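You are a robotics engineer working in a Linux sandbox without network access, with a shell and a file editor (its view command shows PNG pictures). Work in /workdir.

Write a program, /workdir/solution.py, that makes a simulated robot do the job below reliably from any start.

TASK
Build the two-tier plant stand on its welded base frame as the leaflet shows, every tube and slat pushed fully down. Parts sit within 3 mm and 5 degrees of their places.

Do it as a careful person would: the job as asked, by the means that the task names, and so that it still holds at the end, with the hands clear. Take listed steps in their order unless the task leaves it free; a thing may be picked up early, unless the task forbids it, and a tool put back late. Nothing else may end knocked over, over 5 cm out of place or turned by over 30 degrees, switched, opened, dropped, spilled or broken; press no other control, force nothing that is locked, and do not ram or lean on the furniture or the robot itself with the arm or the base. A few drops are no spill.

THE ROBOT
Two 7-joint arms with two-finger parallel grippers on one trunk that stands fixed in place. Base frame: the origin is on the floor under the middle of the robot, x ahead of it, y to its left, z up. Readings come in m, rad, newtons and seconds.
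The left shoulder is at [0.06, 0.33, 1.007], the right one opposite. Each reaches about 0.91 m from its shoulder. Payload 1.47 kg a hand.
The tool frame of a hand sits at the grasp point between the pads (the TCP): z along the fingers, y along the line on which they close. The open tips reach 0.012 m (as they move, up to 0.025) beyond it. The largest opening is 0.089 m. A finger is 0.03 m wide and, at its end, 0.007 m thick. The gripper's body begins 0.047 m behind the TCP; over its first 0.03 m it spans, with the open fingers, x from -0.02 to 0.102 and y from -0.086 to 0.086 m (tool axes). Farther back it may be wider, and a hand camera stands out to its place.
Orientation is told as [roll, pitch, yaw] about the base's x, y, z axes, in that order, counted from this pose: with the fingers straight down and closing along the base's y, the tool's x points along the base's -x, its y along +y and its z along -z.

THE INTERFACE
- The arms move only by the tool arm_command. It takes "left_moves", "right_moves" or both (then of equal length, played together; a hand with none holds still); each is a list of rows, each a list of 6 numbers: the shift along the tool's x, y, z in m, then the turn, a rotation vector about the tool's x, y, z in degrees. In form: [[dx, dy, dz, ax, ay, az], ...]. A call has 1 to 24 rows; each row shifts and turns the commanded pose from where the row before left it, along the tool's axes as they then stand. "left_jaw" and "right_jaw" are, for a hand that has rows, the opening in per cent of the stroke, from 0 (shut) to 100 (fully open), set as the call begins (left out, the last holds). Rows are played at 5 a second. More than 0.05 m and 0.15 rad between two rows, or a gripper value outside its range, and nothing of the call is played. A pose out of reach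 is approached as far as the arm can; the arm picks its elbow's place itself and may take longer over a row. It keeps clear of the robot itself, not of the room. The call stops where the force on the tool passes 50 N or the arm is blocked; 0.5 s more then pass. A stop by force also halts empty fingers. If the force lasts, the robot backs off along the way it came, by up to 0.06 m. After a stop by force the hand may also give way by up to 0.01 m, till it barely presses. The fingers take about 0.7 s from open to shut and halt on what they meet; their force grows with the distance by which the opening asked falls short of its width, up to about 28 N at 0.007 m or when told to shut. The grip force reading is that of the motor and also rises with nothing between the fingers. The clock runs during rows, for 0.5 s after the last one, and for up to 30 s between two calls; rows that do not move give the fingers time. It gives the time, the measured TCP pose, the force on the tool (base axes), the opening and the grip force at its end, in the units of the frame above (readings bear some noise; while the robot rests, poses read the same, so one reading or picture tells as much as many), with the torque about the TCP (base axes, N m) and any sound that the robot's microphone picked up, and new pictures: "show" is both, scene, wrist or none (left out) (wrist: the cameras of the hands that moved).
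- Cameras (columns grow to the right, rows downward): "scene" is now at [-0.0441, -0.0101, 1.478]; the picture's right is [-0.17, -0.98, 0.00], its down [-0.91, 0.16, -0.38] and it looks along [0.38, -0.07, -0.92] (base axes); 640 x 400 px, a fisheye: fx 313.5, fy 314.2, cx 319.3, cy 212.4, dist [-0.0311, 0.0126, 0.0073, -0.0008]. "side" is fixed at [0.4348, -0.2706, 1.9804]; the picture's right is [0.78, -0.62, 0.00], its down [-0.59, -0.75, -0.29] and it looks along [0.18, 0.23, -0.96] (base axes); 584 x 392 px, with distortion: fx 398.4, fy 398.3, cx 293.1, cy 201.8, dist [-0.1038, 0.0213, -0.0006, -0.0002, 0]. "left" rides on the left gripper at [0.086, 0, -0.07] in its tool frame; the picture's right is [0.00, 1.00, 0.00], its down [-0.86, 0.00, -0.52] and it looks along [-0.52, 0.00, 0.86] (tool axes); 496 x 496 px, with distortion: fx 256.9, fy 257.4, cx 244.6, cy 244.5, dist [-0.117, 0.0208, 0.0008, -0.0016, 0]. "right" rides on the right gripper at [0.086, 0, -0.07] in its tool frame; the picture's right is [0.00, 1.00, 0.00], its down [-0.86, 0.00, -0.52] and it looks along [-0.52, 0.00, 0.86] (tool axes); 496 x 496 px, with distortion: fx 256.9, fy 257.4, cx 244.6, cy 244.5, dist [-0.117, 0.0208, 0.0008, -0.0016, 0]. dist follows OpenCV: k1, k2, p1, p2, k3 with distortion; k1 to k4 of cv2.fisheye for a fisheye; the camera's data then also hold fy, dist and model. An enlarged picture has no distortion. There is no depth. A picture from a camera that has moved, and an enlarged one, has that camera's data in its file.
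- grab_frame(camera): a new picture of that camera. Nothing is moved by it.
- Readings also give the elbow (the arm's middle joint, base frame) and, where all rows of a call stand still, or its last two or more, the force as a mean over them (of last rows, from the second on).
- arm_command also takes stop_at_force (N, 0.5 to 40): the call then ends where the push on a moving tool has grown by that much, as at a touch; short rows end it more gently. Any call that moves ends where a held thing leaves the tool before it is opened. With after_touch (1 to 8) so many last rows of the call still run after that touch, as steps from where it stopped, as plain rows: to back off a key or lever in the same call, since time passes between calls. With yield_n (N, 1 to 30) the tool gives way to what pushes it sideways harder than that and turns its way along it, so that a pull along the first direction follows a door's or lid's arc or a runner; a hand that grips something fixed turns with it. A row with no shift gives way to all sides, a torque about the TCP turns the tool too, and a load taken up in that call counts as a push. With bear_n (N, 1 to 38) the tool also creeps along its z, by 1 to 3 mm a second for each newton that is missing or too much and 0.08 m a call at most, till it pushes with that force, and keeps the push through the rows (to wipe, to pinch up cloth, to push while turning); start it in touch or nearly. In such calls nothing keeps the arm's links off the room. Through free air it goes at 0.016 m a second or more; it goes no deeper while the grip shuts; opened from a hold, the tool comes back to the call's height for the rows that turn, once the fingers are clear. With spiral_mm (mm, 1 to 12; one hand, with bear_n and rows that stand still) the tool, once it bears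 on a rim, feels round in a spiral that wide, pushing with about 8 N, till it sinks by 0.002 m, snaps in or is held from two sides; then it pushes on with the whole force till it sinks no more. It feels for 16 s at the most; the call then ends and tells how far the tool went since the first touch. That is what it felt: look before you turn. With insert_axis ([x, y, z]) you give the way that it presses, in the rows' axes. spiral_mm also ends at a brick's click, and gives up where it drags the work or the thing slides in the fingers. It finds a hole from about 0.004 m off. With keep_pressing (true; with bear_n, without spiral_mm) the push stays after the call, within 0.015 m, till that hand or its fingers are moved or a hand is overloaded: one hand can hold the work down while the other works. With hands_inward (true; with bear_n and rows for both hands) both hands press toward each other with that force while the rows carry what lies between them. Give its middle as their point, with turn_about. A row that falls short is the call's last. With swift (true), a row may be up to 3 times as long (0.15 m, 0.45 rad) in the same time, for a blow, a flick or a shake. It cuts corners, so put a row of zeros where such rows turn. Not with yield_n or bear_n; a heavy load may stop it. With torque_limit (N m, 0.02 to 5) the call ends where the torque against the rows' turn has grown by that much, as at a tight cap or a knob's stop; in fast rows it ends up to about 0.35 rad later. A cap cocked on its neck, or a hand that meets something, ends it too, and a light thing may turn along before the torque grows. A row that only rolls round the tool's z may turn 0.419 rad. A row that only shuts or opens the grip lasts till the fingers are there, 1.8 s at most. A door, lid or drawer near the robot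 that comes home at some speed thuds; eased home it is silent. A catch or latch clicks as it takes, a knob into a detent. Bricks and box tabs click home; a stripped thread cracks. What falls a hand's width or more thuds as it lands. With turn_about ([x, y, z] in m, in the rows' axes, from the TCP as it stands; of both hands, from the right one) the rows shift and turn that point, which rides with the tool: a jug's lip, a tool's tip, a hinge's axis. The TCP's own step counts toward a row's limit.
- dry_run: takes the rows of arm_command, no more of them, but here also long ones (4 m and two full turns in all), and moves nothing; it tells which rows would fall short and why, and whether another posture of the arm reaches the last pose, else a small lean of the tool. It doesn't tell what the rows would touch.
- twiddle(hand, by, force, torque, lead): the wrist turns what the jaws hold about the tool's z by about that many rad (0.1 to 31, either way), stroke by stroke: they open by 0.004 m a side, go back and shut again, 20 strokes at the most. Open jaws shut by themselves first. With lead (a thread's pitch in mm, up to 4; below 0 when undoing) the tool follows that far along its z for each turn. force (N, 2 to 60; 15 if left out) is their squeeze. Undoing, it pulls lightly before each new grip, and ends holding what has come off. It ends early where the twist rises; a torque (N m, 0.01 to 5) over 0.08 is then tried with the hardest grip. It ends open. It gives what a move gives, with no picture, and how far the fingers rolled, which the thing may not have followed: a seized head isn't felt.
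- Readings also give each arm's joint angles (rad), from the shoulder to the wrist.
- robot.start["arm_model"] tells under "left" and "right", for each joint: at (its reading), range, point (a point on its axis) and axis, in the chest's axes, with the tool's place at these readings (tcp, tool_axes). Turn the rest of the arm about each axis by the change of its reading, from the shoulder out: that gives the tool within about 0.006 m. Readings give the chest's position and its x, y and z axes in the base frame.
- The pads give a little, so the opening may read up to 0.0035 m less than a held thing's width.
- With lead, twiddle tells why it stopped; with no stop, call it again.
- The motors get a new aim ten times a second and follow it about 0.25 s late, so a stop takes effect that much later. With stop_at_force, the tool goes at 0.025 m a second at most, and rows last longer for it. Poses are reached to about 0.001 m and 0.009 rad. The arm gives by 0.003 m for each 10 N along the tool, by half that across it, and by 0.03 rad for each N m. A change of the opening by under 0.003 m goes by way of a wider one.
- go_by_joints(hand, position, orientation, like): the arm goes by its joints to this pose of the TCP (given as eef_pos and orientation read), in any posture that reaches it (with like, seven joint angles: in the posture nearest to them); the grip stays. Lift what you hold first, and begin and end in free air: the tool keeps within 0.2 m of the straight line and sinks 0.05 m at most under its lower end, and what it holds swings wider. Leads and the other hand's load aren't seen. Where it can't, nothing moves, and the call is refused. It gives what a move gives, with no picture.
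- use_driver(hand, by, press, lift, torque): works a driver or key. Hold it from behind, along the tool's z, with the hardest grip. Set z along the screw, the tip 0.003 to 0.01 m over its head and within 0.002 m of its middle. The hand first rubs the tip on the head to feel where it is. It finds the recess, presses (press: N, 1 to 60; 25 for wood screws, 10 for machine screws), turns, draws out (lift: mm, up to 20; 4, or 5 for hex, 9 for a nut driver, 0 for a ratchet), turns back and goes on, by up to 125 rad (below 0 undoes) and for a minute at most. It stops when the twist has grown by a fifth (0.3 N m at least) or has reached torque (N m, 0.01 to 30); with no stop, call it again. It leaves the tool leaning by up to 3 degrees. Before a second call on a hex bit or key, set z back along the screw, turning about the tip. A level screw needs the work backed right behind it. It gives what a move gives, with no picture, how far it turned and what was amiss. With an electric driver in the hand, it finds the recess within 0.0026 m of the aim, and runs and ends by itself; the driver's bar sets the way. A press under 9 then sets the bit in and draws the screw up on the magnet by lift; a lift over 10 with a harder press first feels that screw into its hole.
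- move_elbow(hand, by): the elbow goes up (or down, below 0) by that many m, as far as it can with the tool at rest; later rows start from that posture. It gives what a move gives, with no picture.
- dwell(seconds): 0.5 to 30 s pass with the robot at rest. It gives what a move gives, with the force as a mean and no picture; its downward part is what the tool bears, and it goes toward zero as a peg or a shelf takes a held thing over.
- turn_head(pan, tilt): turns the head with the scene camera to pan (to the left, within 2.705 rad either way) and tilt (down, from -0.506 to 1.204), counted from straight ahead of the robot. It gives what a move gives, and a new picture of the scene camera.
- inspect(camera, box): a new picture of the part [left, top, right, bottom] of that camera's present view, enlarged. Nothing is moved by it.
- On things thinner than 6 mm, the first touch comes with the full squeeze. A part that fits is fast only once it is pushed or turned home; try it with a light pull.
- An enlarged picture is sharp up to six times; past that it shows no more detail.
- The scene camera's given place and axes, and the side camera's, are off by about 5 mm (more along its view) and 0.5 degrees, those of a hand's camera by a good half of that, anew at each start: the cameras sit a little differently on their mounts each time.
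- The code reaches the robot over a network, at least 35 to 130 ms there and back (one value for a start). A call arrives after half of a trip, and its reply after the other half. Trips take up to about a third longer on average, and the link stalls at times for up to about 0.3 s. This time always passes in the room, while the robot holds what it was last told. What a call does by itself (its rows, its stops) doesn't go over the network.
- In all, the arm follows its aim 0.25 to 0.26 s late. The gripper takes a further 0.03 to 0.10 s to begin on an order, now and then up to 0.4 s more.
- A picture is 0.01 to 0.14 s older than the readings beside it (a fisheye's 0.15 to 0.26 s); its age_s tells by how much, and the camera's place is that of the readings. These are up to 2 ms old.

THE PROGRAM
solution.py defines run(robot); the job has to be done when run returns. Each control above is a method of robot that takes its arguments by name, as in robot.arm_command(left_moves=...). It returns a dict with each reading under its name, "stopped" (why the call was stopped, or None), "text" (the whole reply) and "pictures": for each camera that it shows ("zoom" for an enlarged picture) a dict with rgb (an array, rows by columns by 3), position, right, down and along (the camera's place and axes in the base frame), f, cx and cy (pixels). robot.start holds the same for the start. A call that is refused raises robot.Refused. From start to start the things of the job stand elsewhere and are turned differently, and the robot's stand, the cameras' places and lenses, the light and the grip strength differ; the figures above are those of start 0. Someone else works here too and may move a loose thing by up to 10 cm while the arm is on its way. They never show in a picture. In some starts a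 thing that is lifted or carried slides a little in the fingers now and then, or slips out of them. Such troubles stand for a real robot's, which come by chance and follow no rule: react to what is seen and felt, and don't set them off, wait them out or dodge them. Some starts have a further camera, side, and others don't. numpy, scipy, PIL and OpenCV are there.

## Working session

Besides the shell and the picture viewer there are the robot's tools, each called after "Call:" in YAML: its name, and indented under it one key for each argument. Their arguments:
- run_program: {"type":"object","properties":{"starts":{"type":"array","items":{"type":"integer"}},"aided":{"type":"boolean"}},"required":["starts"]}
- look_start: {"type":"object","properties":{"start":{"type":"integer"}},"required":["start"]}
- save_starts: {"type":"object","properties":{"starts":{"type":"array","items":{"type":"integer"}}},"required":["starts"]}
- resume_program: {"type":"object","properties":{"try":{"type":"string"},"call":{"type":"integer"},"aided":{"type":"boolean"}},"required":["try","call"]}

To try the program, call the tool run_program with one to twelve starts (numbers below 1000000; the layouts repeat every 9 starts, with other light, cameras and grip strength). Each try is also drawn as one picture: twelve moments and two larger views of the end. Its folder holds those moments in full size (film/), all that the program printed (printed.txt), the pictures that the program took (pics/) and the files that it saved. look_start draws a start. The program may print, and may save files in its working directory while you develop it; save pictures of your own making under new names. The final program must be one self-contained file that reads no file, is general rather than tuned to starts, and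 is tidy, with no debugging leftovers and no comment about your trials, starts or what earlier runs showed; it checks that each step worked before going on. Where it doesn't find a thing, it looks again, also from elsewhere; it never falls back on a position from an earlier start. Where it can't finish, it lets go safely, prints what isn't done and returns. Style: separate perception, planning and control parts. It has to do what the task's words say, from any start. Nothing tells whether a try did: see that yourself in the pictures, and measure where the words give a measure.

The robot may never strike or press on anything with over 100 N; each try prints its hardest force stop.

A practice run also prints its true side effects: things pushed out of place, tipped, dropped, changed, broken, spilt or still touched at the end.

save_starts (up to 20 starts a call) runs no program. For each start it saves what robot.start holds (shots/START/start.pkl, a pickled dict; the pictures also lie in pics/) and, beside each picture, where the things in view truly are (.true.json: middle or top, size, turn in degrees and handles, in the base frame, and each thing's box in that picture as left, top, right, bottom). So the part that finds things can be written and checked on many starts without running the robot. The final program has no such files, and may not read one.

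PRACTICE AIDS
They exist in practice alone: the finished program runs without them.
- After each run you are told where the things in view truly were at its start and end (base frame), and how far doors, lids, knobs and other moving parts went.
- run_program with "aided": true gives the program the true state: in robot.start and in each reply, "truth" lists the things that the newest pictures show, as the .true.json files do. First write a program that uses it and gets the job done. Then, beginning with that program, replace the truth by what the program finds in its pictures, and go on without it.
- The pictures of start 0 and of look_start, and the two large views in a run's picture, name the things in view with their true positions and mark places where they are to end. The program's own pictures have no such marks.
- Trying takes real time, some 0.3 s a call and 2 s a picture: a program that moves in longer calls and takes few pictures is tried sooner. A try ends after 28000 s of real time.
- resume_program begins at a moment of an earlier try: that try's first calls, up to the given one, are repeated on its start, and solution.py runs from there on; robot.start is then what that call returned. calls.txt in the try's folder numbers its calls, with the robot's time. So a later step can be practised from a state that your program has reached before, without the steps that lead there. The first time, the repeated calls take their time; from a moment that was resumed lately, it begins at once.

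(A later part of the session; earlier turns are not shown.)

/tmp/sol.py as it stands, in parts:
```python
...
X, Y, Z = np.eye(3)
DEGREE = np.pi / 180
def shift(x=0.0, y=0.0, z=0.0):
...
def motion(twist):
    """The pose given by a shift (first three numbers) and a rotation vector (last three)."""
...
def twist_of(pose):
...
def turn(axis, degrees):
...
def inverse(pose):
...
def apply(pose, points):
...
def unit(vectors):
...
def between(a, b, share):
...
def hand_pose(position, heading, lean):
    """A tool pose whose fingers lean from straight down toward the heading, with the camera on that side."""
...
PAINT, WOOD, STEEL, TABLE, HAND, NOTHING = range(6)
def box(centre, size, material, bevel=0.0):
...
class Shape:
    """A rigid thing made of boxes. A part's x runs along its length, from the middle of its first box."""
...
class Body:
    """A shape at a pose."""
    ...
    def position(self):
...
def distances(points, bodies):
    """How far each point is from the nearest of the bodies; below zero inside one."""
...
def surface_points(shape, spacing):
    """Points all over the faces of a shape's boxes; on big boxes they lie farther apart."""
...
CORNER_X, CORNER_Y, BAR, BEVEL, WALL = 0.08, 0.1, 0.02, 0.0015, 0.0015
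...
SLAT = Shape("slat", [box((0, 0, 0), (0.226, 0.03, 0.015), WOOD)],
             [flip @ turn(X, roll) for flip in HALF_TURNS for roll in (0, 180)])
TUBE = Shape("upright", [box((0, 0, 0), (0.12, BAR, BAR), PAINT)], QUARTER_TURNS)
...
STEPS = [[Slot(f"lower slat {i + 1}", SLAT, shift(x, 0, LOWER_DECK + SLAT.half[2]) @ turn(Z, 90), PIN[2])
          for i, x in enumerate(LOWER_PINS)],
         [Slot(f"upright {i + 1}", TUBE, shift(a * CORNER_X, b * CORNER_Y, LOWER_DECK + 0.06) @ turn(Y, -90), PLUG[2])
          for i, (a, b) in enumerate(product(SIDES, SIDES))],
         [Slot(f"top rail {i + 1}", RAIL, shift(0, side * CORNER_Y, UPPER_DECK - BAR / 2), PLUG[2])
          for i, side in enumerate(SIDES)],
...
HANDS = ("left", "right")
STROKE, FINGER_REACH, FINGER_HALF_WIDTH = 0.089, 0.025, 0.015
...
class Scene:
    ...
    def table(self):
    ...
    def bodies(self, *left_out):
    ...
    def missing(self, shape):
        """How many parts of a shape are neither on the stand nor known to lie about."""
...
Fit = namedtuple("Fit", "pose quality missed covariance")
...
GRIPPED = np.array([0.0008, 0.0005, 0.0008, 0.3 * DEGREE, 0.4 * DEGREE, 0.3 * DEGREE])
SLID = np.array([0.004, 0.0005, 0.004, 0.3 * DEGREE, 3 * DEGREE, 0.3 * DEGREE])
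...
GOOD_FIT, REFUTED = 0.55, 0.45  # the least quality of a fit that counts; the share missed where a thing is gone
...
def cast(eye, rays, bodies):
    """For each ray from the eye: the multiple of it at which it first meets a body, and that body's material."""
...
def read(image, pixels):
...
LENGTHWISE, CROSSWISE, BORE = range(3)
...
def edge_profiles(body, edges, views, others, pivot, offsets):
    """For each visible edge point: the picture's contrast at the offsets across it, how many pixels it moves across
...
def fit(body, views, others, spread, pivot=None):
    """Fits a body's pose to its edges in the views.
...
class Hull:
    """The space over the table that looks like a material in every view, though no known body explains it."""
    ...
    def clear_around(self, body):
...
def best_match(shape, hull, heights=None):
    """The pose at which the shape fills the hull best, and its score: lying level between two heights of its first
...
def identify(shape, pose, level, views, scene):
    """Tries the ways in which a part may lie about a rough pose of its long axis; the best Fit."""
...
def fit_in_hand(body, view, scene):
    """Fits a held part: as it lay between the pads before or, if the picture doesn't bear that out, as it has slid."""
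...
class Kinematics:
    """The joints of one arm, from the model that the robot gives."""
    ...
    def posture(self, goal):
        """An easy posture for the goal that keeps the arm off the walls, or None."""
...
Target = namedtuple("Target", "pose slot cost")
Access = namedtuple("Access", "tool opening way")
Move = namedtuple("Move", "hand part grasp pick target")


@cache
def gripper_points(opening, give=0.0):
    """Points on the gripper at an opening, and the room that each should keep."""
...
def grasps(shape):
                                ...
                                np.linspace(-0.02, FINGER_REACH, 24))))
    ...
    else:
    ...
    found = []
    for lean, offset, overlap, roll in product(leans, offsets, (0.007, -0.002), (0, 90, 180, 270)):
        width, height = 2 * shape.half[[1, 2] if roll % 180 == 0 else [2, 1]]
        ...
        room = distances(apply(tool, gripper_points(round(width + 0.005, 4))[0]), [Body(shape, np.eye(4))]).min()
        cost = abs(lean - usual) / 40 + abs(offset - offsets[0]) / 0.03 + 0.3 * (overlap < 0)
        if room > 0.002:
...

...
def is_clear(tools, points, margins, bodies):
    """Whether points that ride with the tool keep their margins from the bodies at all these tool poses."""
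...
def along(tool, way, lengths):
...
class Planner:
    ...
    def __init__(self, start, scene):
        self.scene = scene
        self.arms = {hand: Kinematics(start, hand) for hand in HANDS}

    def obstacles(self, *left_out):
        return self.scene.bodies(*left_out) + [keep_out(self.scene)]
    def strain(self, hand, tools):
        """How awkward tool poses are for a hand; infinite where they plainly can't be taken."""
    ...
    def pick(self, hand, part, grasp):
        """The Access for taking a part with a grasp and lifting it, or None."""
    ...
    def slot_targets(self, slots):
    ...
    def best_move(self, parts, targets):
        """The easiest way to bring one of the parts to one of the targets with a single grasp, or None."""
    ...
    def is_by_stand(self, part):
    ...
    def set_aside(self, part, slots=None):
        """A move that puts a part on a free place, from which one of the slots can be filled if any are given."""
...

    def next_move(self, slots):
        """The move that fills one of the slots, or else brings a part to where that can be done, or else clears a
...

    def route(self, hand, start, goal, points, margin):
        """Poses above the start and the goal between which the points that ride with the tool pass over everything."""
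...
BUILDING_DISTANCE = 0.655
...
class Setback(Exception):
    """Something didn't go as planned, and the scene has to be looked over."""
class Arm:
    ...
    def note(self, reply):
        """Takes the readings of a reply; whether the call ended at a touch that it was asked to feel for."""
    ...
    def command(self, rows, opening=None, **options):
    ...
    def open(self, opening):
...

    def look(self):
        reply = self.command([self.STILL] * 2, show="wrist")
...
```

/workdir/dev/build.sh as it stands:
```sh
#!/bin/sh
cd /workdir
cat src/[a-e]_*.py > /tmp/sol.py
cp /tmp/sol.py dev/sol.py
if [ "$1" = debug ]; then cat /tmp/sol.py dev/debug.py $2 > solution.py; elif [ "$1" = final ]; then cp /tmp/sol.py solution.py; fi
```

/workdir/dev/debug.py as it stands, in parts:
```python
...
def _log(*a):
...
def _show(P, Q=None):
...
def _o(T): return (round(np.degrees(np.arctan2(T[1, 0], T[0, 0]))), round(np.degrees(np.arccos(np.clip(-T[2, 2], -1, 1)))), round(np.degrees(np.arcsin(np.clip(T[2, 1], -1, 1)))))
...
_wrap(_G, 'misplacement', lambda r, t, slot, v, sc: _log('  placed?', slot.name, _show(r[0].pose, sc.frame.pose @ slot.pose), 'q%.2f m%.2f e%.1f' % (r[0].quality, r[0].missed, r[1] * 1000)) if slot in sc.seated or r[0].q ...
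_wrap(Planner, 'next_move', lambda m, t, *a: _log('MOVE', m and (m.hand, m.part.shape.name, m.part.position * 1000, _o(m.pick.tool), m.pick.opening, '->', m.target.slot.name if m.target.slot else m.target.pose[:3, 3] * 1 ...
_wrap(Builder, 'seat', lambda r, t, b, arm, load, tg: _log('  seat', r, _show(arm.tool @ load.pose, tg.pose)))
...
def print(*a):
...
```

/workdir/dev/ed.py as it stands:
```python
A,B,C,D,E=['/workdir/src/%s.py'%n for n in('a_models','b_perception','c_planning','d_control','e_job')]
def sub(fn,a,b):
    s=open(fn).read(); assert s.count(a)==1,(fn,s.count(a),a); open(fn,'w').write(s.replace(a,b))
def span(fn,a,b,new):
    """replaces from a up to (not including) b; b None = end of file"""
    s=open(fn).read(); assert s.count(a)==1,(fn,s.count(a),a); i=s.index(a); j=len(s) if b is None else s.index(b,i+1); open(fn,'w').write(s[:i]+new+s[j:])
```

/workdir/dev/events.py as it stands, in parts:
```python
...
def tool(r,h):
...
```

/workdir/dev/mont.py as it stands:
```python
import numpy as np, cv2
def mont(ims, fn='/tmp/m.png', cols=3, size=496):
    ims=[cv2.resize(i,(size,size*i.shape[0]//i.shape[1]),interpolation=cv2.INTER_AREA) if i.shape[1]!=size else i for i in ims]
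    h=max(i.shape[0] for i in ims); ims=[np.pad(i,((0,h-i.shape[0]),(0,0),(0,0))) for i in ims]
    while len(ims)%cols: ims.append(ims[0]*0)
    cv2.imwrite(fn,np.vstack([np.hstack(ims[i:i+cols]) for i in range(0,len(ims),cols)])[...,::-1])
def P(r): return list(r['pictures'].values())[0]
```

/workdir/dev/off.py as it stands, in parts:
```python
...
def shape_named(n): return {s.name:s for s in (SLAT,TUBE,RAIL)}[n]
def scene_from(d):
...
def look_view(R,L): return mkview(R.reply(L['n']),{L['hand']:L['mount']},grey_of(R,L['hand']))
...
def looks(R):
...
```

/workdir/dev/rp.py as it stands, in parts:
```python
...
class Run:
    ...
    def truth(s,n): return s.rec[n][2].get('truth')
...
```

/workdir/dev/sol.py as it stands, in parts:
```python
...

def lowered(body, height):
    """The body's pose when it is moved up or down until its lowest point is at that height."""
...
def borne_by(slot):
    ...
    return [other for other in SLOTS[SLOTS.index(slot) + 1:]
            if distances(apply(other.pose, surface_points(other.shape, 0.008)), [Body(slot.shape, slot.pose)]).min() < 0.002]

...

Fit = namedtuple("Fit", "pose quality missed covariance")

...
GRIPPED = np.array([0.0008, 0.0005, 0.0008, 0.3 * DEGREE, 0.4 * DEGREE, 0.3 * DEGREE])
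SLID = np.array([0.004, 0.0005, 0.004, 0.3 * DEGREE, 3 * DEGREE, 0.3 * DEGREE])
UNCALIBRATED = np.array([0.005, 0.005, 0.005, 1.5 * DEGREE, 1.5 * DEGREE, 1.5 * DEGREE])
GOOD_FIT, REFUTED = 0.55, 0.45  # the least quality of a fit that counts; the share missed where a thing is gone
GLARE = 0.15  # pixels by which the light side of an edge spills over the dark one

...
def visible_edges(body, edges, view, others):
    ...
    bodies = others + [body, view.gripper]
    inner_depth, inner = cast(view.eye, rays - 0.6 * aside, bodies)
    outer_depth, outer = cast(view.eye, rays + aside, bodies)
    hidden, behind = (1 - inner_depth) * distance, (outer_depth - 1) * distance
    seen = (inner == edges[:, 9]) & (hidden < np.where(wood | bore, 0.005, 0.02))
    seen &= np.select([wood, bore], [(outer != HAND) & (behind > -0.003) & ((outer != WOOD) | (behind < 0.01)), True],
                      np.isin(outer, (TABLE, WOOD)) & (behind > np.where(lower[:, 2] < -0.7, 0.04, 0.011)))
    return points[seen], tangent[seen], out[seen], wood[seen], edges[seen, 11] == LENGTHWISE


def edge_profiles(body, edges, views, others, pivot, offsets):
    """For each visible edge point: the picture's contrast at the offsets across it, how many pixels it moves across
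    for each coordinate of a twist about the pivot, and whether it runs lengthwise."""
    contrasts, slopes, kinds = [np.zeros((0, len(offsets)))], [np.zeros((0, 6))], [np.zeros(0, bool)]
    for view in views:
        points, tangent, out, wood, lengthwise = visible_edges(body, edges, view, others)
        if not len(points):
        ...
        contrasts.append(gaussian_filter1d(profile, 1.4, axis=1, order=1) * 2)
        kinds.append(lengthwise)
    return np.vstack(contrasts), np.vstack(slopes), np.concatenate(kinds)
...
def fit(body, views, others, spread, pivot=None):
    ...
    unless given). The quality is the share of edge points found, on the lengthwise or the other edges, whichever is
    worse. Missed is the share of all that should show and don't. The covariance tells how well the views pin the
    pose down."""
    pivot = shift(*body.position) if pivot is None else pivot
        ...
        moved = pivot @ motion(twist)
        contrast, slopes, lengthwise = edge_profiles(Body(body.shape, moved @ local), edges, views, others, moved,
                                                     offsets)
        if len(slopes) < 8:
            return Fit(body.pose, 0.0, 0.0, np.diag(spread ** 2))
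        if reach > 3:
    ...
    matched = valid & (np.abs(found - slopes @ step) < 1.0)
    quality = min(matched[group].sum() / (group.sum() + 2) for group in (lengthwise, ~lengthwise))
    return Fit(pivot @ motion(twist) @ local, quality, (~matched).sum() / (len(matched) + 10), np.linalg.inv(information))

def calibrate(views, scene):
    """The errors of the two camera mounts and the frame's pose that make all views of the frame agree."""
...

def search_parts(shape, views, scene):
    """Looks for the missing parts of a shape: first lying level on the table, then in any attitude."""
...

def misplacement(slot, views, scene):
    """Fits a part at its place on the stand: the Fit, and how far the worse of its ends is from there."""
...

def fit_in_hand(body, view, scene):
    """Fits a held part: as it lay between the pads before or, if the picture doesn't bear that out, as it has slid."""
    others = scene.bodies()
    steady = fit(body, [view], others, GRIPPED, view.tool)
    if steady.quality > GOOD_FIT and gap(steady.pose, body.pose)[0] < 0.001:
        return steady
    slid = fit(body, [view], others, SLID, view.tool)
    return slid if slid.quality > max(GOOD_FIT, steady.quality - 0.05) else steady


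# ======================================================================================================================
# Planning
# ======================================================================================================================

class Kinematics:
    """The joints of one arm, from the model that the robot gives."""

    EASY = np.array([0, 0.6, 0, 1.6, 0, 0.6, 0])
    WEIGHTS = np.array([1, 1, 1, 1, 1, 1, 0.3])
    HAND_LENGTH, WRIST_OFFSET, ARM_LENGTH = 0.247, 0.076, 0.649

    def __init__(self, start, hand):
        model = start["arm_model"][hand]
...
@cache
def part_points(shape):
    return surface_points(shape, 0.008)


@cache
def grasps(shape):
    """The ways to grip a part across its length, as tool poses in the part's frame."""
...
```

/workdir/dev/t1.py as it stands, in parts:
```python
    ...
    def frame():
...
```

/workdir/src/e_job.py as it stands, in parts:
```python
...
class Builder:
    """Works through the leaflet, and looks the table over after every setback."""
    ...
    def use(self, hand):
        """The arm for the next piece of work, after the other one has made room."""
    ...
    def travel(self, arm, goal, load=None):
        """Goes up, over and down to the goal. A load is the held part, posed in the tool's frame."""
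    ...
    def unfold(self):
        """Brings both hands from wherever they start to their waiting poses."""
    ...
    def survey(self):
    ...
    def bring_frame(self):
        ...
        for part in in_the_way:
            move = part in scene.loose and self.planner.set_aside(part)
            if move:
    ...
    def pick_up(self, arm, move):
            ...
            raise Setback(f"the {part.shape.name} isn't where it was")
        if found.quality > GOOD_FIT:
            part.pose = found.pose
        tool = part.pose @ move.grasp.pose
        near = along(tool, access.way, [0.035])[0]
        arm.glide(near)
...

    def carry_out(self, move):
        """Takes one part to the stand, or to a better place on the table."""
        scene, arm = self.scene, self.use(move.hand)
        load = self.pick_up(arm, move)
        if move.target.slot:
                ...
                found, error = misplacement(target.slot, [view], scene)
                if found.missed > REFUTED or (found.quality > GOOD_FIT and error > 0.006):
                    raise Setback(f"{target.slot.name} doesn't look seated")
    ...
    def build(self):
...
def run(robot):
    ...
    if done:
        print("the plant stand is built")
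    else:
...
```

View /tmp/m.png

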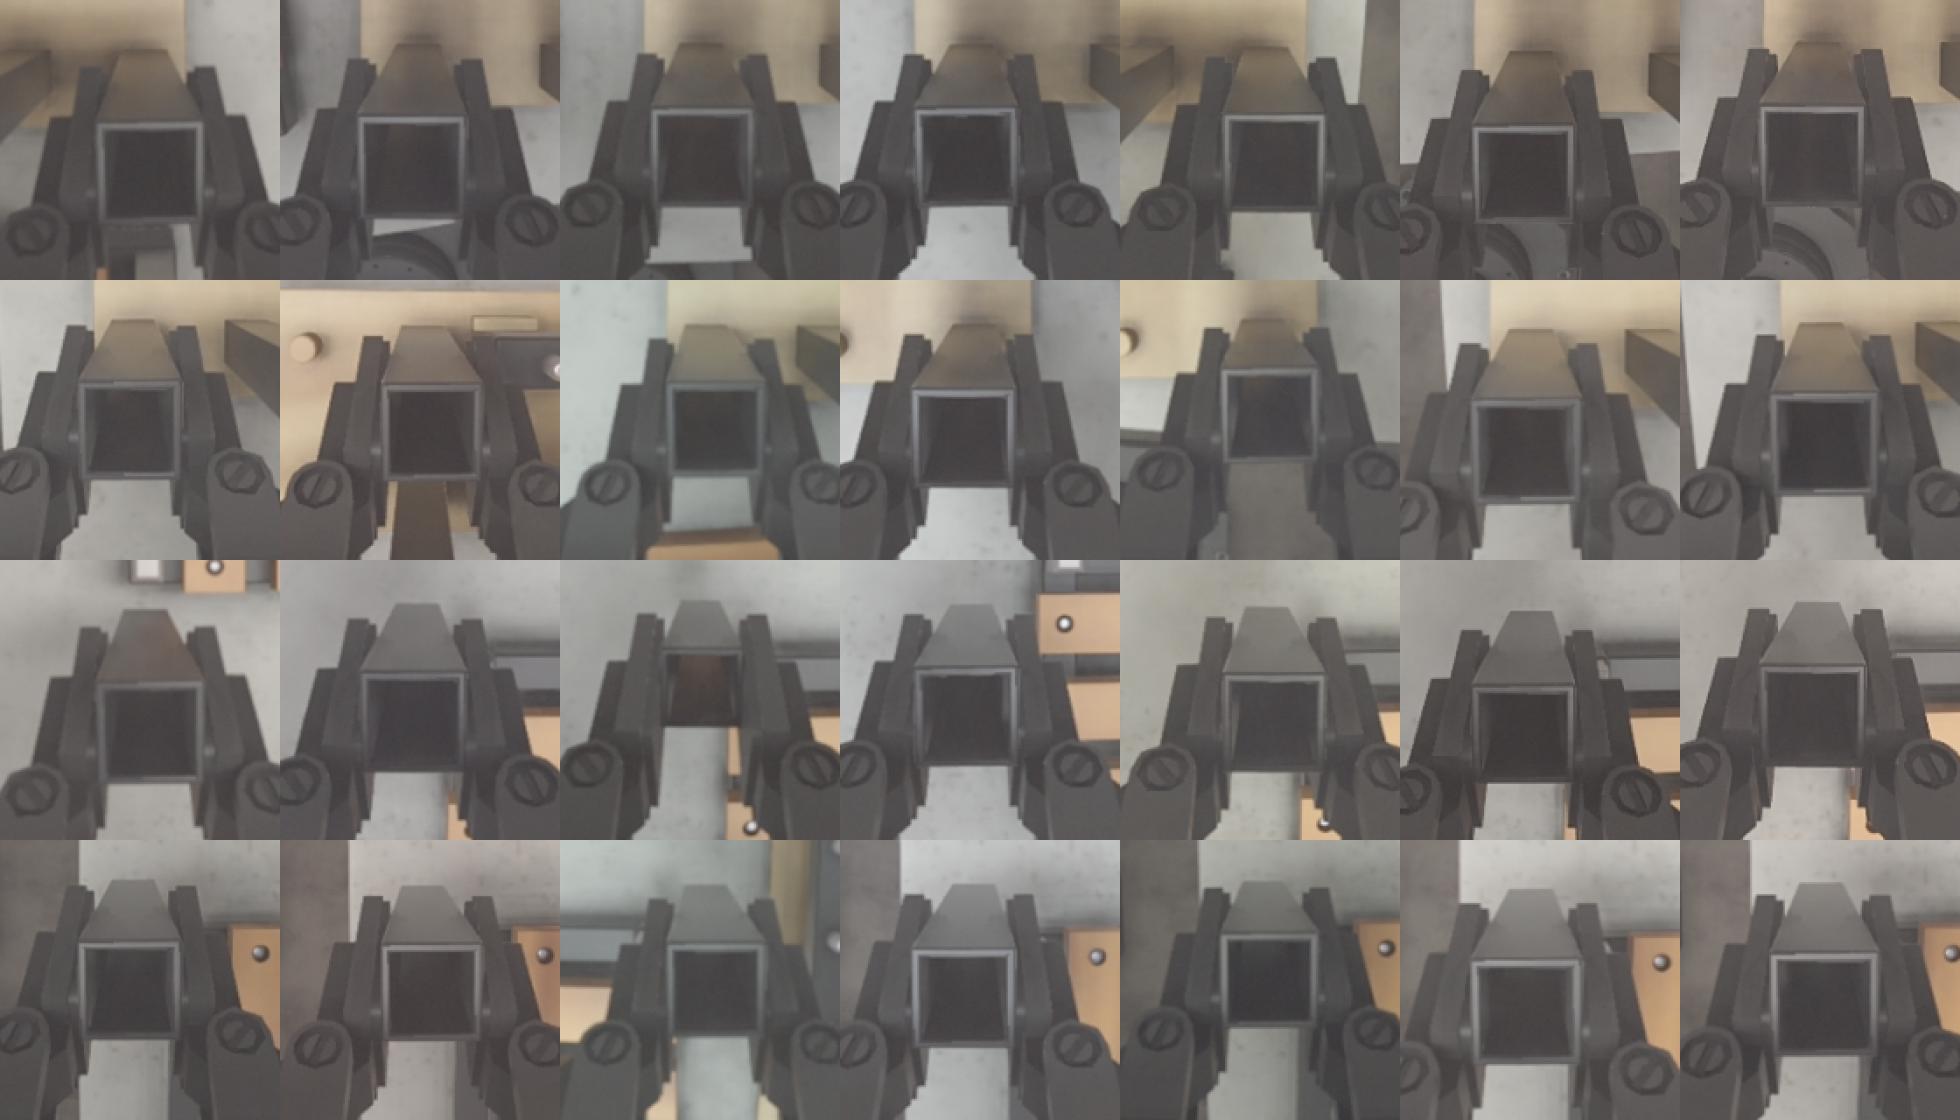

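```bash
cd /workdir && python - <<'E'
import sys; sys.path.insert(0,'dev')
from ed import *
sub(B,'Fit = namedtuple("Fit", "pose quality missed covariance")','Fit = namedtuple("Fit", "pose quality missed support covariance")')
sub(B,"""SLID = np.array([0.004, 0.0005, 0.004, 0.3 * DEGREE, 3 * DEGREE, 0.3 * DEGREE])
""","""SLID = np.array([0.001, 0.0005, 0.003, 0.3 * DEGREE, 0.8 * DEGREE, 0.3 * DEGREE])
SWUNG = np.array([0.003, 0.0005, 0.004, 0.3 * DEGREE, 4 * DEGREE, 0.3 * DEGREE])
""")
sub(B,"""GOOD_FIT, REFUTED = 0.55, 0.45  # the least quality of a fit that counts; the share missed where a thing is gone
""","""GOOD_FIT, SURE_FIT = 0.55, 0.75  # qualities of a fit
REFUTED = 0.45  # the share of edges missed where a thing is gone
""")
span(B,"    inner_depth, inner = cast(view.eye, rays - 0.6 * aside, bodies)","def edge_profiles","""    depth, inner = cast(view.eye, rays - 0.6 * aside, bodies)
    seen = (inner == edges[:, 9]) & ((1 - depth) * distance < np.where(wood | bore, 0.005, 0.02))
    for side, backdrop in ((1.2, bodies), (-0.4, others)):
        depth, outer = cast(view.eye, rays + side * aside, backdrop)
        behind = (depth - 1) * distance
        seen &= np.select([wood, bore], [(outer != HAND) & (behind > -0.003) & ((outer != WOOD) | (behind < 0.01)), True],
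                          np.isin(outer, (TABLE, WOOD)) & (behind > np.where(lower[:, 2] < -0.7, 0.04, 0.011)))
    return points[seen], tangent[seen], out[seen], wood[seen], edges[seen, 11]


""")
sub(B,"for each coordinate of a twist about the pivot, and whether it runs lengthwise.","for each coordinate of a twist about the pivot, and its kind.")
sub(B,"[np.zeros((0, 6))], [np.zeros(0, bool)]","[np.zeros((0, 6))], [np.zeros(0)]")
sub(B,"points, tangent, out, wood, lengthwise = visible_edges","points, tangent, out, wood, kind = visible_edges")
sub(B,"kinds.append(lengthwise)","kinds.append(kind)")
sub(B,"""    worse. Missed is the share of all that should show and don't. The covariance tells how well the views pin the
    pose down.""","""    worse. Missed is the share of all that should show and don't; a bore may be too dark to show. The support is the
    number found. The covariance tells how well the views pin the pose down.""")
sub(B,"""        contrast, slopes, lengthwise = edge_profiles(Body(body.shape, moved @ local), edges, views, others, moved,
                                                     offsets)
""","""        contrast, slopes, kinds = edge_profiles(Body(body.shape, moved @ local), edges, views, others, moved, offsets)
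""")
sub(B,"return Fit(body.pose, 0.0, 0.0, np.diag(spread ** 2))","return Fit(body.pose, 0.0, 0.0, 0, np.diag(spread ** 2))")
span(B,"    quality = min(matched[group].sum()","def calibrate","""    due = matched | (kinds != BORE)
    quality = min(matched[group].sum() / (due[group].sum() + 2) for group in (kinds == LENGTHWISE, kinds != LENGTHWISE))
    missed = (due & ~matched).sum() / (due.sum() + 10)
    return Fit(pivot @ motion(twist) @ local, quality, missed, matched.sum(), np.linalg.inv(information))


""")
span(B,"def fit_in_hand",None,'''def fit_in_hand(body, view, scene):
    """Fits a held part: as it lay between the pads before, or slid down between them, or swung about them. The
    freer a fit, the better the picture has to bear it out."""
    closing = view.tool[:3, 1]
    pivot = view.tool.copy()
    if abs(closing[2]) < 0.8:
        up = unit(Z - closing[2] * closing)
        pivot[:3, :3] = np.c_[np.cross(closing, up), closing, up]
    others = scene.bodies()

    def moved(drop, angle, spread):
        guess = pivot @ shift(z=-drop) @ turn(Y, angle) @ inverse(pivot) @ body.pose
        return fit(Body(body.shape, guess), [view], others, spread, pivot)

    fits = [(1.0, moved(0, 0, GRIPPED))]
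    if fits[0][1].quality < SURE_FIT or fits[0][1].missed > 0.12:
        fits += [(0.9, moved(drop, 0, SLID)) for drop in (0.003, 0.009, 0.015, 0.021)]
    if max(found.quality for _, found in fits) < GOOD_FIT:
        fits += [(0.7, moved(0.003, angle, SWUNG)) for angle in (0, -8, 8, -16, 16)]
    return max(fits, key=lambda entry: entry[0] * entry[1].support * (1 - entry[1].missed))[1]

''')
span(B,"def search_parts","def misplacement",'''def has_room(part, scene):
    """Whether a part at this pose would stay out of everything else that is known."""
    return distances(apply(part.pose, part_points(part.shape)), scene.bodies()).min() > -0.004


def search_parts(shape, views, scene):
    """Looks for the missing parts of a shape: first lying level on the table, then in any attitude. Doubtful finds
    are taken only where sure ones don't make up the number."""
    doubtful = []
    for level in (True, False):
        if scene.missing(shape) <= 0:
            return
        hull, failures = Hull(shape.material, views, scene, scene.bodies()), 0
        for slot in set(STEPS[0]) & set(scene.seated):
            shadow = Shape("shadow", [box((0, 0, -0.02), (2 * CORNER_Y, 0.04, 0.04), NOTHING)])
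            hull.clear_around(Body(shadow, scene.frame.pose @ slot.pose))
        while scene.missing(shape) > 0 and failures < 5:
            pose, score = best_match(shape, hull, scene.height + np.array([0.005, 0.012]) if level else None)
            if score < 0.25:
                break
            hull.clear_around(Body(shape, pose))
            found = identify(shape, pose, level, views, scene) if not is_known(Body(shape, pose), scene) else None
            if found and found.quality > SURE_FIT and has_room(Body(shape, found.pose), scene):
                scene.loose.append(Body(shape, found.pose))
            else:
                doubtful += [found] if found and found.quality > GOOD_FIT else []
                failures += 1
    for found in sorted(doubtful, key=lambda found: -found.quality):
        if scene.missing(shape) > 0 and has_room(Body(shape, found.pose), scene):
            scene.loose.append(Body(shape, found.pose))


''')
sub(B," if not is_known(Body(shape, pose), scene) else None","")
sub(B,"if found and found.quality > SURE_FIT and has_room","if found.quality > SURE_FIT and has_room")
sub(B,"[found] if found and found.quality > GOOD_FIT else []","[found] if found.quality > GOOD_FIT else []")
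sub(B,"""        if found.quality > GOOD_FIT:
            part.pose = found.pose
        else:
            scene.loose.remove(part)""","""        if found.quality > SURE_FIT:
            part.pose = found.pose
        else:
            scene.loose.remove(part)""")
sub(C,'''@cache
def part_points(shape):
    return surface_points(shape, 0.008)


''','')
sub(A,'''def lowered(body, height):''','''@cache
def part_points(shape):
    return surface_points(shape, 0.008)


def lowered(body, height):''')
sub(A,"surface_points(other.shape, 0.008)","part_points(other.shape)")
sub(E,"error > 0.006","error > 0.009")
E
dev/build.sh; cat > dev/t_inhand.py <<'E'
"""In-hand fits of the present code on recorded looks, against the true slide since the grip"""
import sys; sys.path.insert(0,'/workdir/dev')
from rp import Run, glob, os; from off import *
for d in sorted(sum((glob.glob('/workdir/runs/'+a) for a in sys.argv[1:]),[])):
    R=Run(os.path.basename(d)); qs={}
    for L in looks(R):
        if L['kind']!='look' or not L['load'] or L['where'] not in('pick_up','seat','inspect'): continue
        sc=scene_from(L['scene']); v=look_view(R,L); sh=shape_named(L['load'][0])
        t=min((t for t in R.truth(L['n']) if 'centre' in t),key=lambda t:np.linalg.norm(t['centre']-(v.tool@L['load'][1])[:3,3])); loc=apply(inverse(v.tool),np.array(t['centre']))
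        if L['where']=='pick_up': pose=L['load'][1]; loc0=loc
        b=Body(sh,v.tool@pose); f=fit_in_hand(b,v,sc); w=tw(f.pose,b.pose,v.tool); true=(loc-loc0)*1000
        qs.setdefault(sh.name+' '+L['where'],[]).append(f.quality)
        if np.abs(w[[0,2]]-true[[0,2]]).max()>2.2 or abs(w[4])>1.2 or np.abs(true).max()>2.5 or f.missed>0.3 or (f.quality<GOOD_FIT and L['where']!='pick_up'): print(os.path.basename(d),L['n'],L['where'],sh.name,w,'true',true.round(1),'q%.2f m%.2f n%d'%(f.quality,f.missed,f.support))
        if f.quality>GOOD_FIT: pose=inverse(v.tool)@f.pose; loc0=loc
    print(' ',{k:'%.2f'%min(q) for k,q in qs.items()})
E
(python dev/t_inhand.py '008_start[1345]' > /tmp/o1 & python dev/t_inhand.py '008_start[678]' > /tmp/o2; wait); cat /tmp/o1 /tmp/o2
```

```text
008_start1 288 seat slat [ 0.1 -0.9 -0.1  0.1  0.1 -0. ] true [-0.7  0.1  0.3] q0.00 m0.00 n22
008_start1 333 seat slat [ 0.1 -1.2 -0.1  0.1  0.2  0.1] true [-0.2  0.1  0.5] q0.00 m0.00 n20
008_start1 354 seat slat [-1.3 -1.6  1.2  0.1 -0.5  0.2] true [-1.6  0.3  4. ] q0.50 m0.00 n38
  {'slat pick_up': '0.89', 'slat seat': '0.00', 'upright pick_up': '0.65', 'upright seat': '0.84', 'top rail pick_up': '0.83', 'top rail seat': '0.83'}
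  {'slat pick_up': '0.94', 'slat seat': '0.89', 'upright pick_up': '0.31', 'upright seat': '0.90'}
008_start4 122 seat slat [-0.6 -0.4  1.4  0.  -0.4  0.1] true [-1.8  0.7  3.7] q0.94 m0.00 n80
008_start4 145 seat upright [-12.4  -0.   19.3   0.   -0.    0. ] true [-12.6   0.3  19.6] q0.90 m0.00 n53
008_start4 458 seat slat [ 0.1 -0.4 -0.1 -0.   0.2  0.1] true [ 0.5  0.6 -0.1] q0.00 m0.00 n18
  {'slat pick_up': '0.92', 'slat seat': '0.00', 'upright pick_up': '0.39', 'upright seat': '0.90', 'top rail pick_up': '0.83', 'top rail seat': '0.83'}
008_start5 279 seat slat [ 0.   1.1 -0.  -0.1  0.2 -0. ] true [ 0.3 -0.2  0.4] q0.00 m0.00 n18
  {'slat pick_up': '0.94', 'slat seat': '0.00', 'upright pick_up': '0.81', 'upright seat': '0.89', 'top rail pick_up': '0.83', 'top rail seat': '0.83'}
008_start6 257 seat upright [-7.4 -0.8 17.8 -0.1  0.2 -0.1] true [-6.6  0.7 17.1] q0.94 m0.00 n71Traceback (most recent call last):
  File "/workdir/dev/t_inhand.py", line 9, in <module>
    t=min((t for t in R.truth(L['n']) if 'centre' in t),key=lambda t:np.linalg.norm(t['centre']-(v.tool@L['load'][1])[:3,3])); loc=apply(inverse(v.tool),np.array(t['centre']))
ValueError: min() iterable argument is empty
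```

```bash
cd /workdir && python - <<'E'
import sys; sys.path.insert(0,'dev')
from ed import *
sub(B,"    if fits[0][1].quality < SURE_FIT or fits[0][1].missed > 0.12:","    if fits[0][1].missed > 0.08:")
sub(B,"    if max(found.quality for _, found in fits) < GOOD_FIT:","    if min(found.missed for _, found in fits) > CONFIRMED:")
sub(B,"REFUTED = 0.45  # the share of edges missed where a thing is gone","CONFIRMED, REFUTED = 0.2, 0.45  # shares of its edges that are missed")
sub(E,"""        if found.quality > GOOD_FIT:
            load.pose""","""        if found.missed < CONFIRMED and found.support > 12:
            load.pose""")
s=open('dev/t_inhand.py').read()
s=s.replace("or (f.quality<GOOD_FIT and L['where']!='pick_up')","or (not good and L['where']!='pick_up')").replace("if f.quality>GOOD_FIT: pose","if good: pose").replace("true=(loc-loc0)*1000","true=(loc-loc0)*1000; good=f.missed<CONFIRMED and f.support>12").replace("append(f.quality)","append(f.missed)").replace("min(q)","max(q)")
s=s.replace("        t=min((t for t in R.truth(L['n']) if 'centre' in t),","        t=min([t for t in R.truth(L['n']) or [] if 'centre' in t] or [dict(centre=(v.tool@L['load'][1])[:3,3])],")
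open('dev/t_inhand.py','w').write(s)
E
dev/build.sh; (python dev/t_inhand.py '008_start[1345]' > /tmp/o1 & python dev/t_inhand.py '008_start[678]' > /tmp/o2; wait); cat /tmp/o1 /tmp/o2
```

```text
008_start1 354 seat slat [-1.3 -1.6  1.2  0.1 -0.5  0.2] true [-1.6  0.3  4. ] q0.50 m0.00 n38
  {'slat pick_up': '0.04', 'slat seat': '0.03', 'upright pick_up': '0.10', 'upright seat': '0.02', 'top rail pick_up': '0.00', 'top rail seat': '0.00'}
  {'slat pick_up': '0.00', 'slat seat': '0.01', 'upright pick_up': '0.17', 'upright seat': '0.00'}
008_start4 122 seat slat [-0.6 -0.4  1.4  0.  -0.4  0.1] true [-1.8  0.7  3.7] q0.94 m0.00 n80
008_start4 145 seat upright [-10.6   0.1  18.    0.1  -0.4   0.1] true [-12.6   0.3  19.6] q0.92 m0.00 n55
  {'slat pick_up': '0.02', 'slat seat': '0.00', 'upright pick_up': '0.18', 'upright seat': '0.00', 'top rail pick_up': '0.00', 'top rail seat': '0.00'}
  {'slat pick_up': '0.00', 'slat seat': '0.01', 'upright pick_up': '0.02', 'upright seat': '0.00', 'top rail pick_up': '0.02', 'top rail seat': '0.00'}
008_start6 257 seat upright [-7.4 -0.8 17.8 -0.1  0.2 -0.1] true [-6.6  0.7 17.1] q0.94 m0.00 n71
  {'slat pick_up': '0.00', 'slat seat': '0.00', 'upright pick_up': '0.13', 'upright seat': '0.03', 'top rail pick_up': '0.00', 'top rail seat': '0.00'}
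  {'slat pick_up': '0.01', 'slat seat': '0.01', 'upright pick_up': '0.06', 'upright seat': '0.03', 'top rail pick_up': '0.04', 'top rail seat': '0.00'}
008_start8 256 seat slat [-0.9  1.8  1.2 -0.3 -0.4  0.1] true [-3.1 -0.2  3.7] q0.00 m0.00 n28
008_start8 286 seat slat [-2.6  0.1  0.8 -0.1 -1.4  0.1] true [ 0.4  0.  -0.2] q0.72 m0.14 n50
008_start8 348 seat slat [-4.4 -0.3  5.3 -0.  -0.2  0.2] true [-0.4  0.5 -0.9] q0.75 m0.05 n27
  {'slat pick_up': '0.00', 'slat seat': '0.14', 'upright pick_up': '0.23', 'upright seat': '0.00', 'top rail pick_up': '0.04', 'top rail seat': '0.00'}
```

```bash
cd /workdir && python - <<'E'
import sys; sys.path.insert(0,'dev')
from ed import *
sub(C,'''Move = namedtuple("Move", "hand part grasp pick target")
''','''Move = namedtuple("Move", "hand part grasp pick target")
Drag = namedtuple("Drag", "hand part tool way")
''')
sub(C,"product(leans, offsets, (0.007, -0.002), (0, 90, 180, 270))","product(leans, offsets, (0.007, -0.002, -0.007), (0, 90, 180, 270))")
sub(C,"+ 0.3 * (overlap < 0)","+ np.interp(overlap, [-0.007, -0.002, 0], [2.5, 0.3, 0])")
span(C,"    def next_move(self, slots):","    def route(",'''    def drag_ways(self, part):
        """Level shifts by which a part can slide to a freer and handier place, the best first."""
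        points, things = apply(part.pose, part_points(part.shape)), self.obstacles(part)[1:]
        yaw, ways = np.arctan2(part.pose[1, 0], part.pose[0, 0]) / DEGREE, []
        for heading, length in product(range(0, 360, 30), (0.04, 0.08, 0.13)):
            way = turn(Z, yaw + heading)[:3, 0] * length
            rooms = [distances(points + share * way + 0.002 * Z, things).min() for share in np.linspace(0.2, 1, 5)]
            if min(rooms) > -0.002 and (points + way)[:, 0].min() > self.scene.front + 0.02:
                x, y, _ = part.position + way
                remoteness = max(x - BUILDING_DISTANCE, 0) + max(abs(abs(y) - 0.3) - 0.1, 0)
                ways.append((0.1 * length + 0.3 * remoteness - min(rooms[-1], 0.04), way))
        return [way for _, way in sorted(ways, key=lambda entry: entry[0])]

    def drag(self, part):
        """A Drag for a part that can't be gripped where it lies, or None. Each one asked for starts further down the
        list of ways."""
        obstacles, tools = self.obstacles(part), []
        points, margins = gripper_points(0.0)
        for offset, heading, lean in product((0, 0.5, -0.5), range(0, 360, 30), (15, 30, 45, 60)):
            above = apply(part.pose, offset * part.shape.half[0] * X) + 0.3 * Z
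            tool = hand_pose((0, 0, 0), heading, lean)
            tip = apply(tool, np.array([-FINGER_HALF_WIDTH, 0, FINGER_REACH]))
            tools.append((abs(offset) * 2, shift(*(above - cast(above, -Z[None], [part])[0] * Z - tip)) @ tool))
        options = sorted(((cost + self.strain(hand, tool), hand, tool) for cost, tool in tools for hand in HANDS),
                         key=lambda option: option[0])
        options = [(hand, tool) for cost, hand, tool in options if np.isfinite(cost)
                   and is_clear(along(tool, Z, (0, 0.02, 0.04)), points, margins, obstacles)
                   and is_clear([tool], points, margins - 0.004, [part])]
        ways = self.drag_ways(part)
        first = self.drags % max(min(len(ways), 4), 1)
        for way, (hand, tool) in product(ways[first:] + ways[:first], options[:40]):
            path = along(tool, way, np.linspace(0, 1, 6))
            if (np.isfinite(self.strain(hand, path[-1])) and is_clear(path, points, margins, obstacles)
                    and self.arms[hand].posture(tool) is not None):
                self.drags += 1
                return Drag(hand, part, tool, way)
        return None

    def next_move(self, slots):
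        """The Move that fills one of the slots; or else a Move or Drag that brings a part to where that can be done,
        or that clears one out of the way; or None. Parts on or by the stand come first, while there is most room."""
        parts = sorted((part for part in self.scene.loose if part.shape is slots[0].shape), key=self.reluctance)
        for choice in filter(None, ([part for part in parts if self.is_by_stand(part)], parts)):
            move = self.best_move(choice, self.slot_targets(slots))
            for part in choice[:2]:
                move = move or self.set_aside(part, slots)
            for part in choice:
                move = move or (None if self.set_aside(part) else self.drag(part))
            if move:
                return move
        moves = (self.set_aside(part) or self.drag(part) for part in self.scene.loose if parts and self.is_by_stand(part))
        return next(filter(None, moves), None)

''')
sub(C,'''        self.arms = {hand: Kinematics(start, hand) for hand in HANDS}
''','''        self.arms = {hand: Kinematics(start, hand) for hand in HANDS}
        self.drags = 0
''')
sub(D,'''    def look(self):''','''    def wipe(self, way, force):
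        """Moves level by the way, bearing down all along."""
        count = int(np.linalg.norm(way) / 0.006) + 1
        row = [*(way @ self.tool[:3, :3] / count).tolist(), 0.0, 0.0, 0.0]
        self.note(self.command([self.STILL] * 2 + [row] * count, bear_n=force, insert_axis=(-self.tool[2, :3]).tolist()))

    def look(self):''')
sub(E,'''    def carry_out(self, move):
        """Takes one part to the stand, or to a better place on the table."""
        scene, arm = self.scene, self.use(move.hand)
''','''    def draw_along(self, arm, drag):
        """Sets the shut fingertips on a part and draws it along."""
        self.travel(arm, shift(z=0.04) @ drag.tool)
        arm.open(0)
        if arm.move(shift(z=-0.01) @ drag.tool, 0.005, touch=3):
            arm.wipe(drag.way, 6)
        arm.move(shift(z=0.03) @ arm.tool, 0.01)

    def carry_out(self, move):
        """Takes one part to the stand, or to a better place on the table."""
        scene, arm = self.scene, self.use(move.hand)
        if isinstance(move, Drag):
            self.draw_along(arm, move)
            raise Setback(f"the {move.part.shape.name} couldn't be gripped where it lay, and was drawn aside")
''')
sub(E,"move = part in scene.loose and self.planner.set_aside(part)","move = part in scene.loose and (self.planner.set_aside(part) or self.planner.drag(part))")
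s=open('dev/debug.py').read()
s=s.replace("_log('MOVE', m and (","_log('MOVE', ('DRAG', m.hand, m.part.shape.name, m.part.position * 1000, _o(m.tool), m.way * 1000) if isinstance(m, Drag) else m and (")
s=s.replace("m.pick.opening, '->'","float(m.pick.opening), '->'")
open('dev/debug.py','w').write(s)
E
cat > dev/x_drag.py <<'E'


def _run(robot):
    b = Builder(robot); b.unfold(); b.survey(); sc = b.scene
    def truth(): return [(t['name'], t['centre'], t['yaw'], t.get('tilt')) for t in robot.dwell(seconds=0.5).get('truth', []) if 'slat' in t['name']]
    slats = sorted((p for p in sc.loose if p.shape is SLAT), key=lambda p: -p.position[1])
    for part, way in ((slats[2], -0.06 * slats[2].pose[:3, 0] * np.sign(slats[2].pose[0, 0])), (slats[0], np.array([-0.03, 0.02, 0]))):
        b.planner.drag_ways = lambda p: [way]
        d = b.planner.drag(part); _log('drag', d and (_o(d.tool), d.way))
        if d:
            b.draw_along(b.use(d.hand), d)
    b.survey()
    tube = sorted((p for p in sc.loose if p.shape is TUBE), key=lambda p: p.position[0])[0]
    rest = lowered(Body(TUBE, shift(0.58, 0.0) @ turn(Z, 90)), sc.height)
    m = b.planner.best_move([tube], [Target(rest @ s, None, 0) for s in TUBE.symmetries]); _log('lay', m is not None)
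    try: b.carry_out(m)
    except Setback as e: _log(e)
    for k in range(2):
        b.survey()
        tube = min((p for p in sc.loose if p.shape is TUBE), key=lambda p: p.position[2])
        b.planner.drag_ways = lambda p: [np.array([[0, 0.06, 0], [0.03, 0, 0]][k])]
        d = b.planner.drag(tube); _log('drag', d and (_o(d.tool), d.way))
        if d: b.draw_along(b.use(d.hand), d)
    b.survey()
E
dev/build.sh debug dev/x_drag.py; python -c "import solution"
```

```text
(no output)
```

Call:
run_program:
  starts: [5]
  aided: true

```text
start 5: the program ran to its end; ended at 252 s after 129 calls; force stops 0; side effects: none; picture: runs/009_start5/film.png
truly, at the start (base frame, m): upright tube middle [0.623, -0.21, 0.808], turned -88.0 degrees; upright tube middle [0.625, -0.274, 0.808], turned -88.0 degrees; upright tube middle [0.674, -0.208, 0.808], turned -88.0 degrees; upright tube middle [0.677, -0.272, 0.808], turned -88.0 degrees; top rail middle [0.79, -0.203, 0.776], turned -88.0 degrees; top rail middle [0.793, -0.267, 0.776], turned -88.0 degrees; wooden slat middle [0.658, 0.171, 0.747], turned 6.0 degrees; wooden slat middle [0.718, 0.25, 0.747], turned -7.0 degrees; wooden slat middle [0.694, 0.316, 0.747], turned 0.0 degrees; wooden slat middle [0.753, 0.382, 0.747], turned 1.0 degrees; wooden slat middle [0.742, 0.486, 0.747], turned -24.0 degrees; wooden slat middle [0.775, -0.344, 0.747], turned 4.0 degrees; wooden slat middle [0.66, -0.429, 0.747], turned -15.0 degrees; workshop door middle [-0.001, -0.727, 1.023], turned to 0.0 degrees (shut 0.0, open 95.0); welded base frame middle [0.755, 0.0, 0.764], turned -90.0 degrees
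truly, at the end (base frame, m): upright tube middle [0.611, 0.055, 0.75], turned 179.0 degrees; upright tube middle [0.625, -0.274, 0.808], turned -88.0 degrees; upright tube middle [0.674, -0.208, 0.808], turned -88.0 degrees; upright tube middle [0.677, -0.272, 0.808], turned -88.0 degrees; top rail middle [0.79, -0.203, 0.776], turned -88.0 degrees; top rail middle [0.793, -0.267, 0.776], turned -88.0 degrees; wooden slat middle [0.658, 0.171, 0.747], turned 6.0 degrees; wooden slat middle [0.718, 0.25, 0.747], turned -7.0 degrees; wooden slat middle [0.636, 0.315, 0.747], turned 0.0 degrees; wooden slat middle [0.753, 0.382, 0.747], turned 1.0 degrees; wooden slat middle [0.715, 0.506, 0.747], turned -23.0 degrees; wooden slat middle [0.775, -0.344, 0.747], turned 4.0 degrees; wooden slat middle [0.66, -0.429, 0.747], turned -15.0 degrees; welded base frame middle [0.755, 0.0, 0.764], turned -90.0 degrees; wooden parts holder middle [0.746, -0.237, 0.751], turned -88.0 degrees
truly, parts that move: workshop door turns from 0 (shut) to 95 (open) degrees: 0 at the start, 0 to 0 on the way, 0 at the end
```

```bash
cd /workdir && grep -v "^   *[a-z]" runs/009_start5/log.txt | cut -c1-220 | tail -30; grep -n "class Arm" -A3 src/d_control.py | head -5; grep -c "def drag" src/c_planning.py
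```

```text
  30   56.8 CALIB (array([ 0.4, -2. , -0.3,  3.3,  3. ,  2.5]), array([ 2.7,  1.2, -0.4, -0.2,  2.2,  0. ]), array([754.6,  -0.4, 739.9,   0. ,   0. ,   0. ]))
  30   56.8   stand q0.95 m0.03 [754.7  -0.2   0. ]
  30   56.8 STOCK True 11.2s frame [754.7  -0.2 739.9   0.    0.    0. ] holder [ 745.7 -236.6    2.6] seated 0 
  30   56.8 drag ((0, 15, 0), array([-0.1,  0. ,  0. ]))
  34   76.4   reply arm_command {'stop_at_force': 3} stopped in row 10 (left hand): the force on the tool changed by as much as was asked; the  [] [-0.4, -0.4, 0.6] [-0.5, -0.2, 0.1]
  36   81.0 drag ((0, 15, 0), array([-0.,  0.,  0.]))
  41   89.2   reply arm_command {'stop_at_force': 3} stopped in row 10 (left hand): the force on the tool changed by as much as was asked; the  [] [0.1, 0.2, 1.1] [0.0, 0.7, -0.3]
  57  113.7   stand q0.95 m0.03 [754.7  -0.4   0. ]
  57  113.7 STOCK True 6.0s frame [754.7  -0.4 739.9   0.    0.    0. ] holder [ 745.8 -236.6    2.5] seated 0 
  57  113.7 lay True
  66  133.6   inhand upright [-0.4  0.6  0.1  0.  -0.1  0. ] q0.83 m0.02 [0.2 0.5 0.3]
  74  150.3 the upright was put down, to be taken anew
  89  173.7   stand q0.93 m0.05 [754.7  -0.2  -0. ]
  89  173.7 STOCK True 4.2s frame [754.7  -0.2 739.9   0.    0.   -0. ] holder [ 745.7 -236.6    2.5] seated 0 
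  89  173.7 drag ((30, 30, 0), array([0. , 0.1, 0. ]))
  94  188.2   reply arm_command {'stop_at_force': 3} stopped in row 11 (right hand): the force on the tool changed by as much as was asked; the [] [0.4, 0.4, 0.0] [0.0, -0.5, 0.7]
 110  215.3   stand q0.96 m0.03 [754.6  -0.3   0. ]
 110  215.3 STOCK True 4.0s frame [754.6  -0.3 739.9   0.    0.    0. ] holder [ 745.5 -236.6    2.6] seated 0 
 110  215.3 drag ((0, 15, 0), array([0., 0., 0.]))
 113  226.1   reply arm_command {'stop_at_force': 3} stopped in row 10 (left hand): the force on the tool changed by as much as was asked; the  [] [0.2, -0.1, 0.2] [0.2, 0.4, 0.1]
 129  252.4   stand q0.93 m0.05 [754.6  -0.2   0. ]
 129  252.4 STOCK True 4.5s frame [754.6  -0.2 739.9   0.    0.    0. ] holder [ 745.7 -236.4    2.5] seated 0 
 129  252.4 cpu 42.81522047
9:class Arm:
10-    """Moves one arm and checks each reply."""
11-
12-    FINGERS_DOWN = np.diag([-1.0, 1.0, -1.0])
2
```

```bash
cd /workdir && cat > dev/x_drop.py <<'E'


# dev only: lets go of parts on purpose, to exercise the recovery
import os as _os
_rng = np.random.default_rng(int.from_bytes(_os.urandom(4), 'little'))
_doomed = set(_rng.choice(np.arange(1, 18), 5, replace=False)); _carries = [0]
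_travel = Builder.travel
def _dropping_travel(self, arm, goal, load=None):
    if load:
        _carries[0] += 1
        if _carries[0] in _doomed:
            points = np.r_[gripper_points(round(arm.opening, 2))[0], apply(load.pose, part_points(load.shape))]
            a, b = self.planner.route(arm.hand, arm.tool, goal, points, 0.02)
            f = _rng.uniform(-0.15, 1.1); g = float(np.clip(f, 0, 1))
            arm.move(a); arm.move(between(a, b, g))
            if f > 1: arm.move(goal)
            width, arm.held_width = arm.held_width, None
            rest = twist_of(inverse(arm.tool) @ between(a, b, min(g + 0.08, 1))) / [1, 1, 1, DEGREE, DEGREE, DEGREE] / 4 if f < 0.9 else np.zeros(6)
            arm.note(arm.command([rest.tolist()] * 4, width + 0.004)); arm.note(arm.command([arm.STILL] * 3))
            _log('DROP', load.shape.name, 'at %.2f' % f, _show(arm.tool)[:3])
            raise Setback('test drop')
    return _travel(self, arm, goal, load)
Builder.travel = _dropping_travel
E
cat > dev/judge.py <<'E'
"""One line per try from the recorded truth (aided) and the log"""
import sys,re; sys.path.insert(0,'/workdir/dev')
from rp import *
for d in sorted(sum((glob.glob('/workdir/runs/'+a) for a in sys.argv[1:]),[])):
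    log=open(d+'/log.txt').read(); L=log.split('\n')
    sb=[re.sub(r'.*setback: ','',l) for l in L if 'setback' in l]
    from collections import Counter
    print(os.path.basename(d),L[-2][:40],'BUILT' if 'is built' in log else 'FAILED', 'spirals',log.count('SPIRAL'),'drags',log.count("'DRAG'"),dict(Counter(s[:44] for s in sb)))
E
dev/build.sh debug dev/x_drop.py; python -c "import solution"
```

```text
(no output)
```

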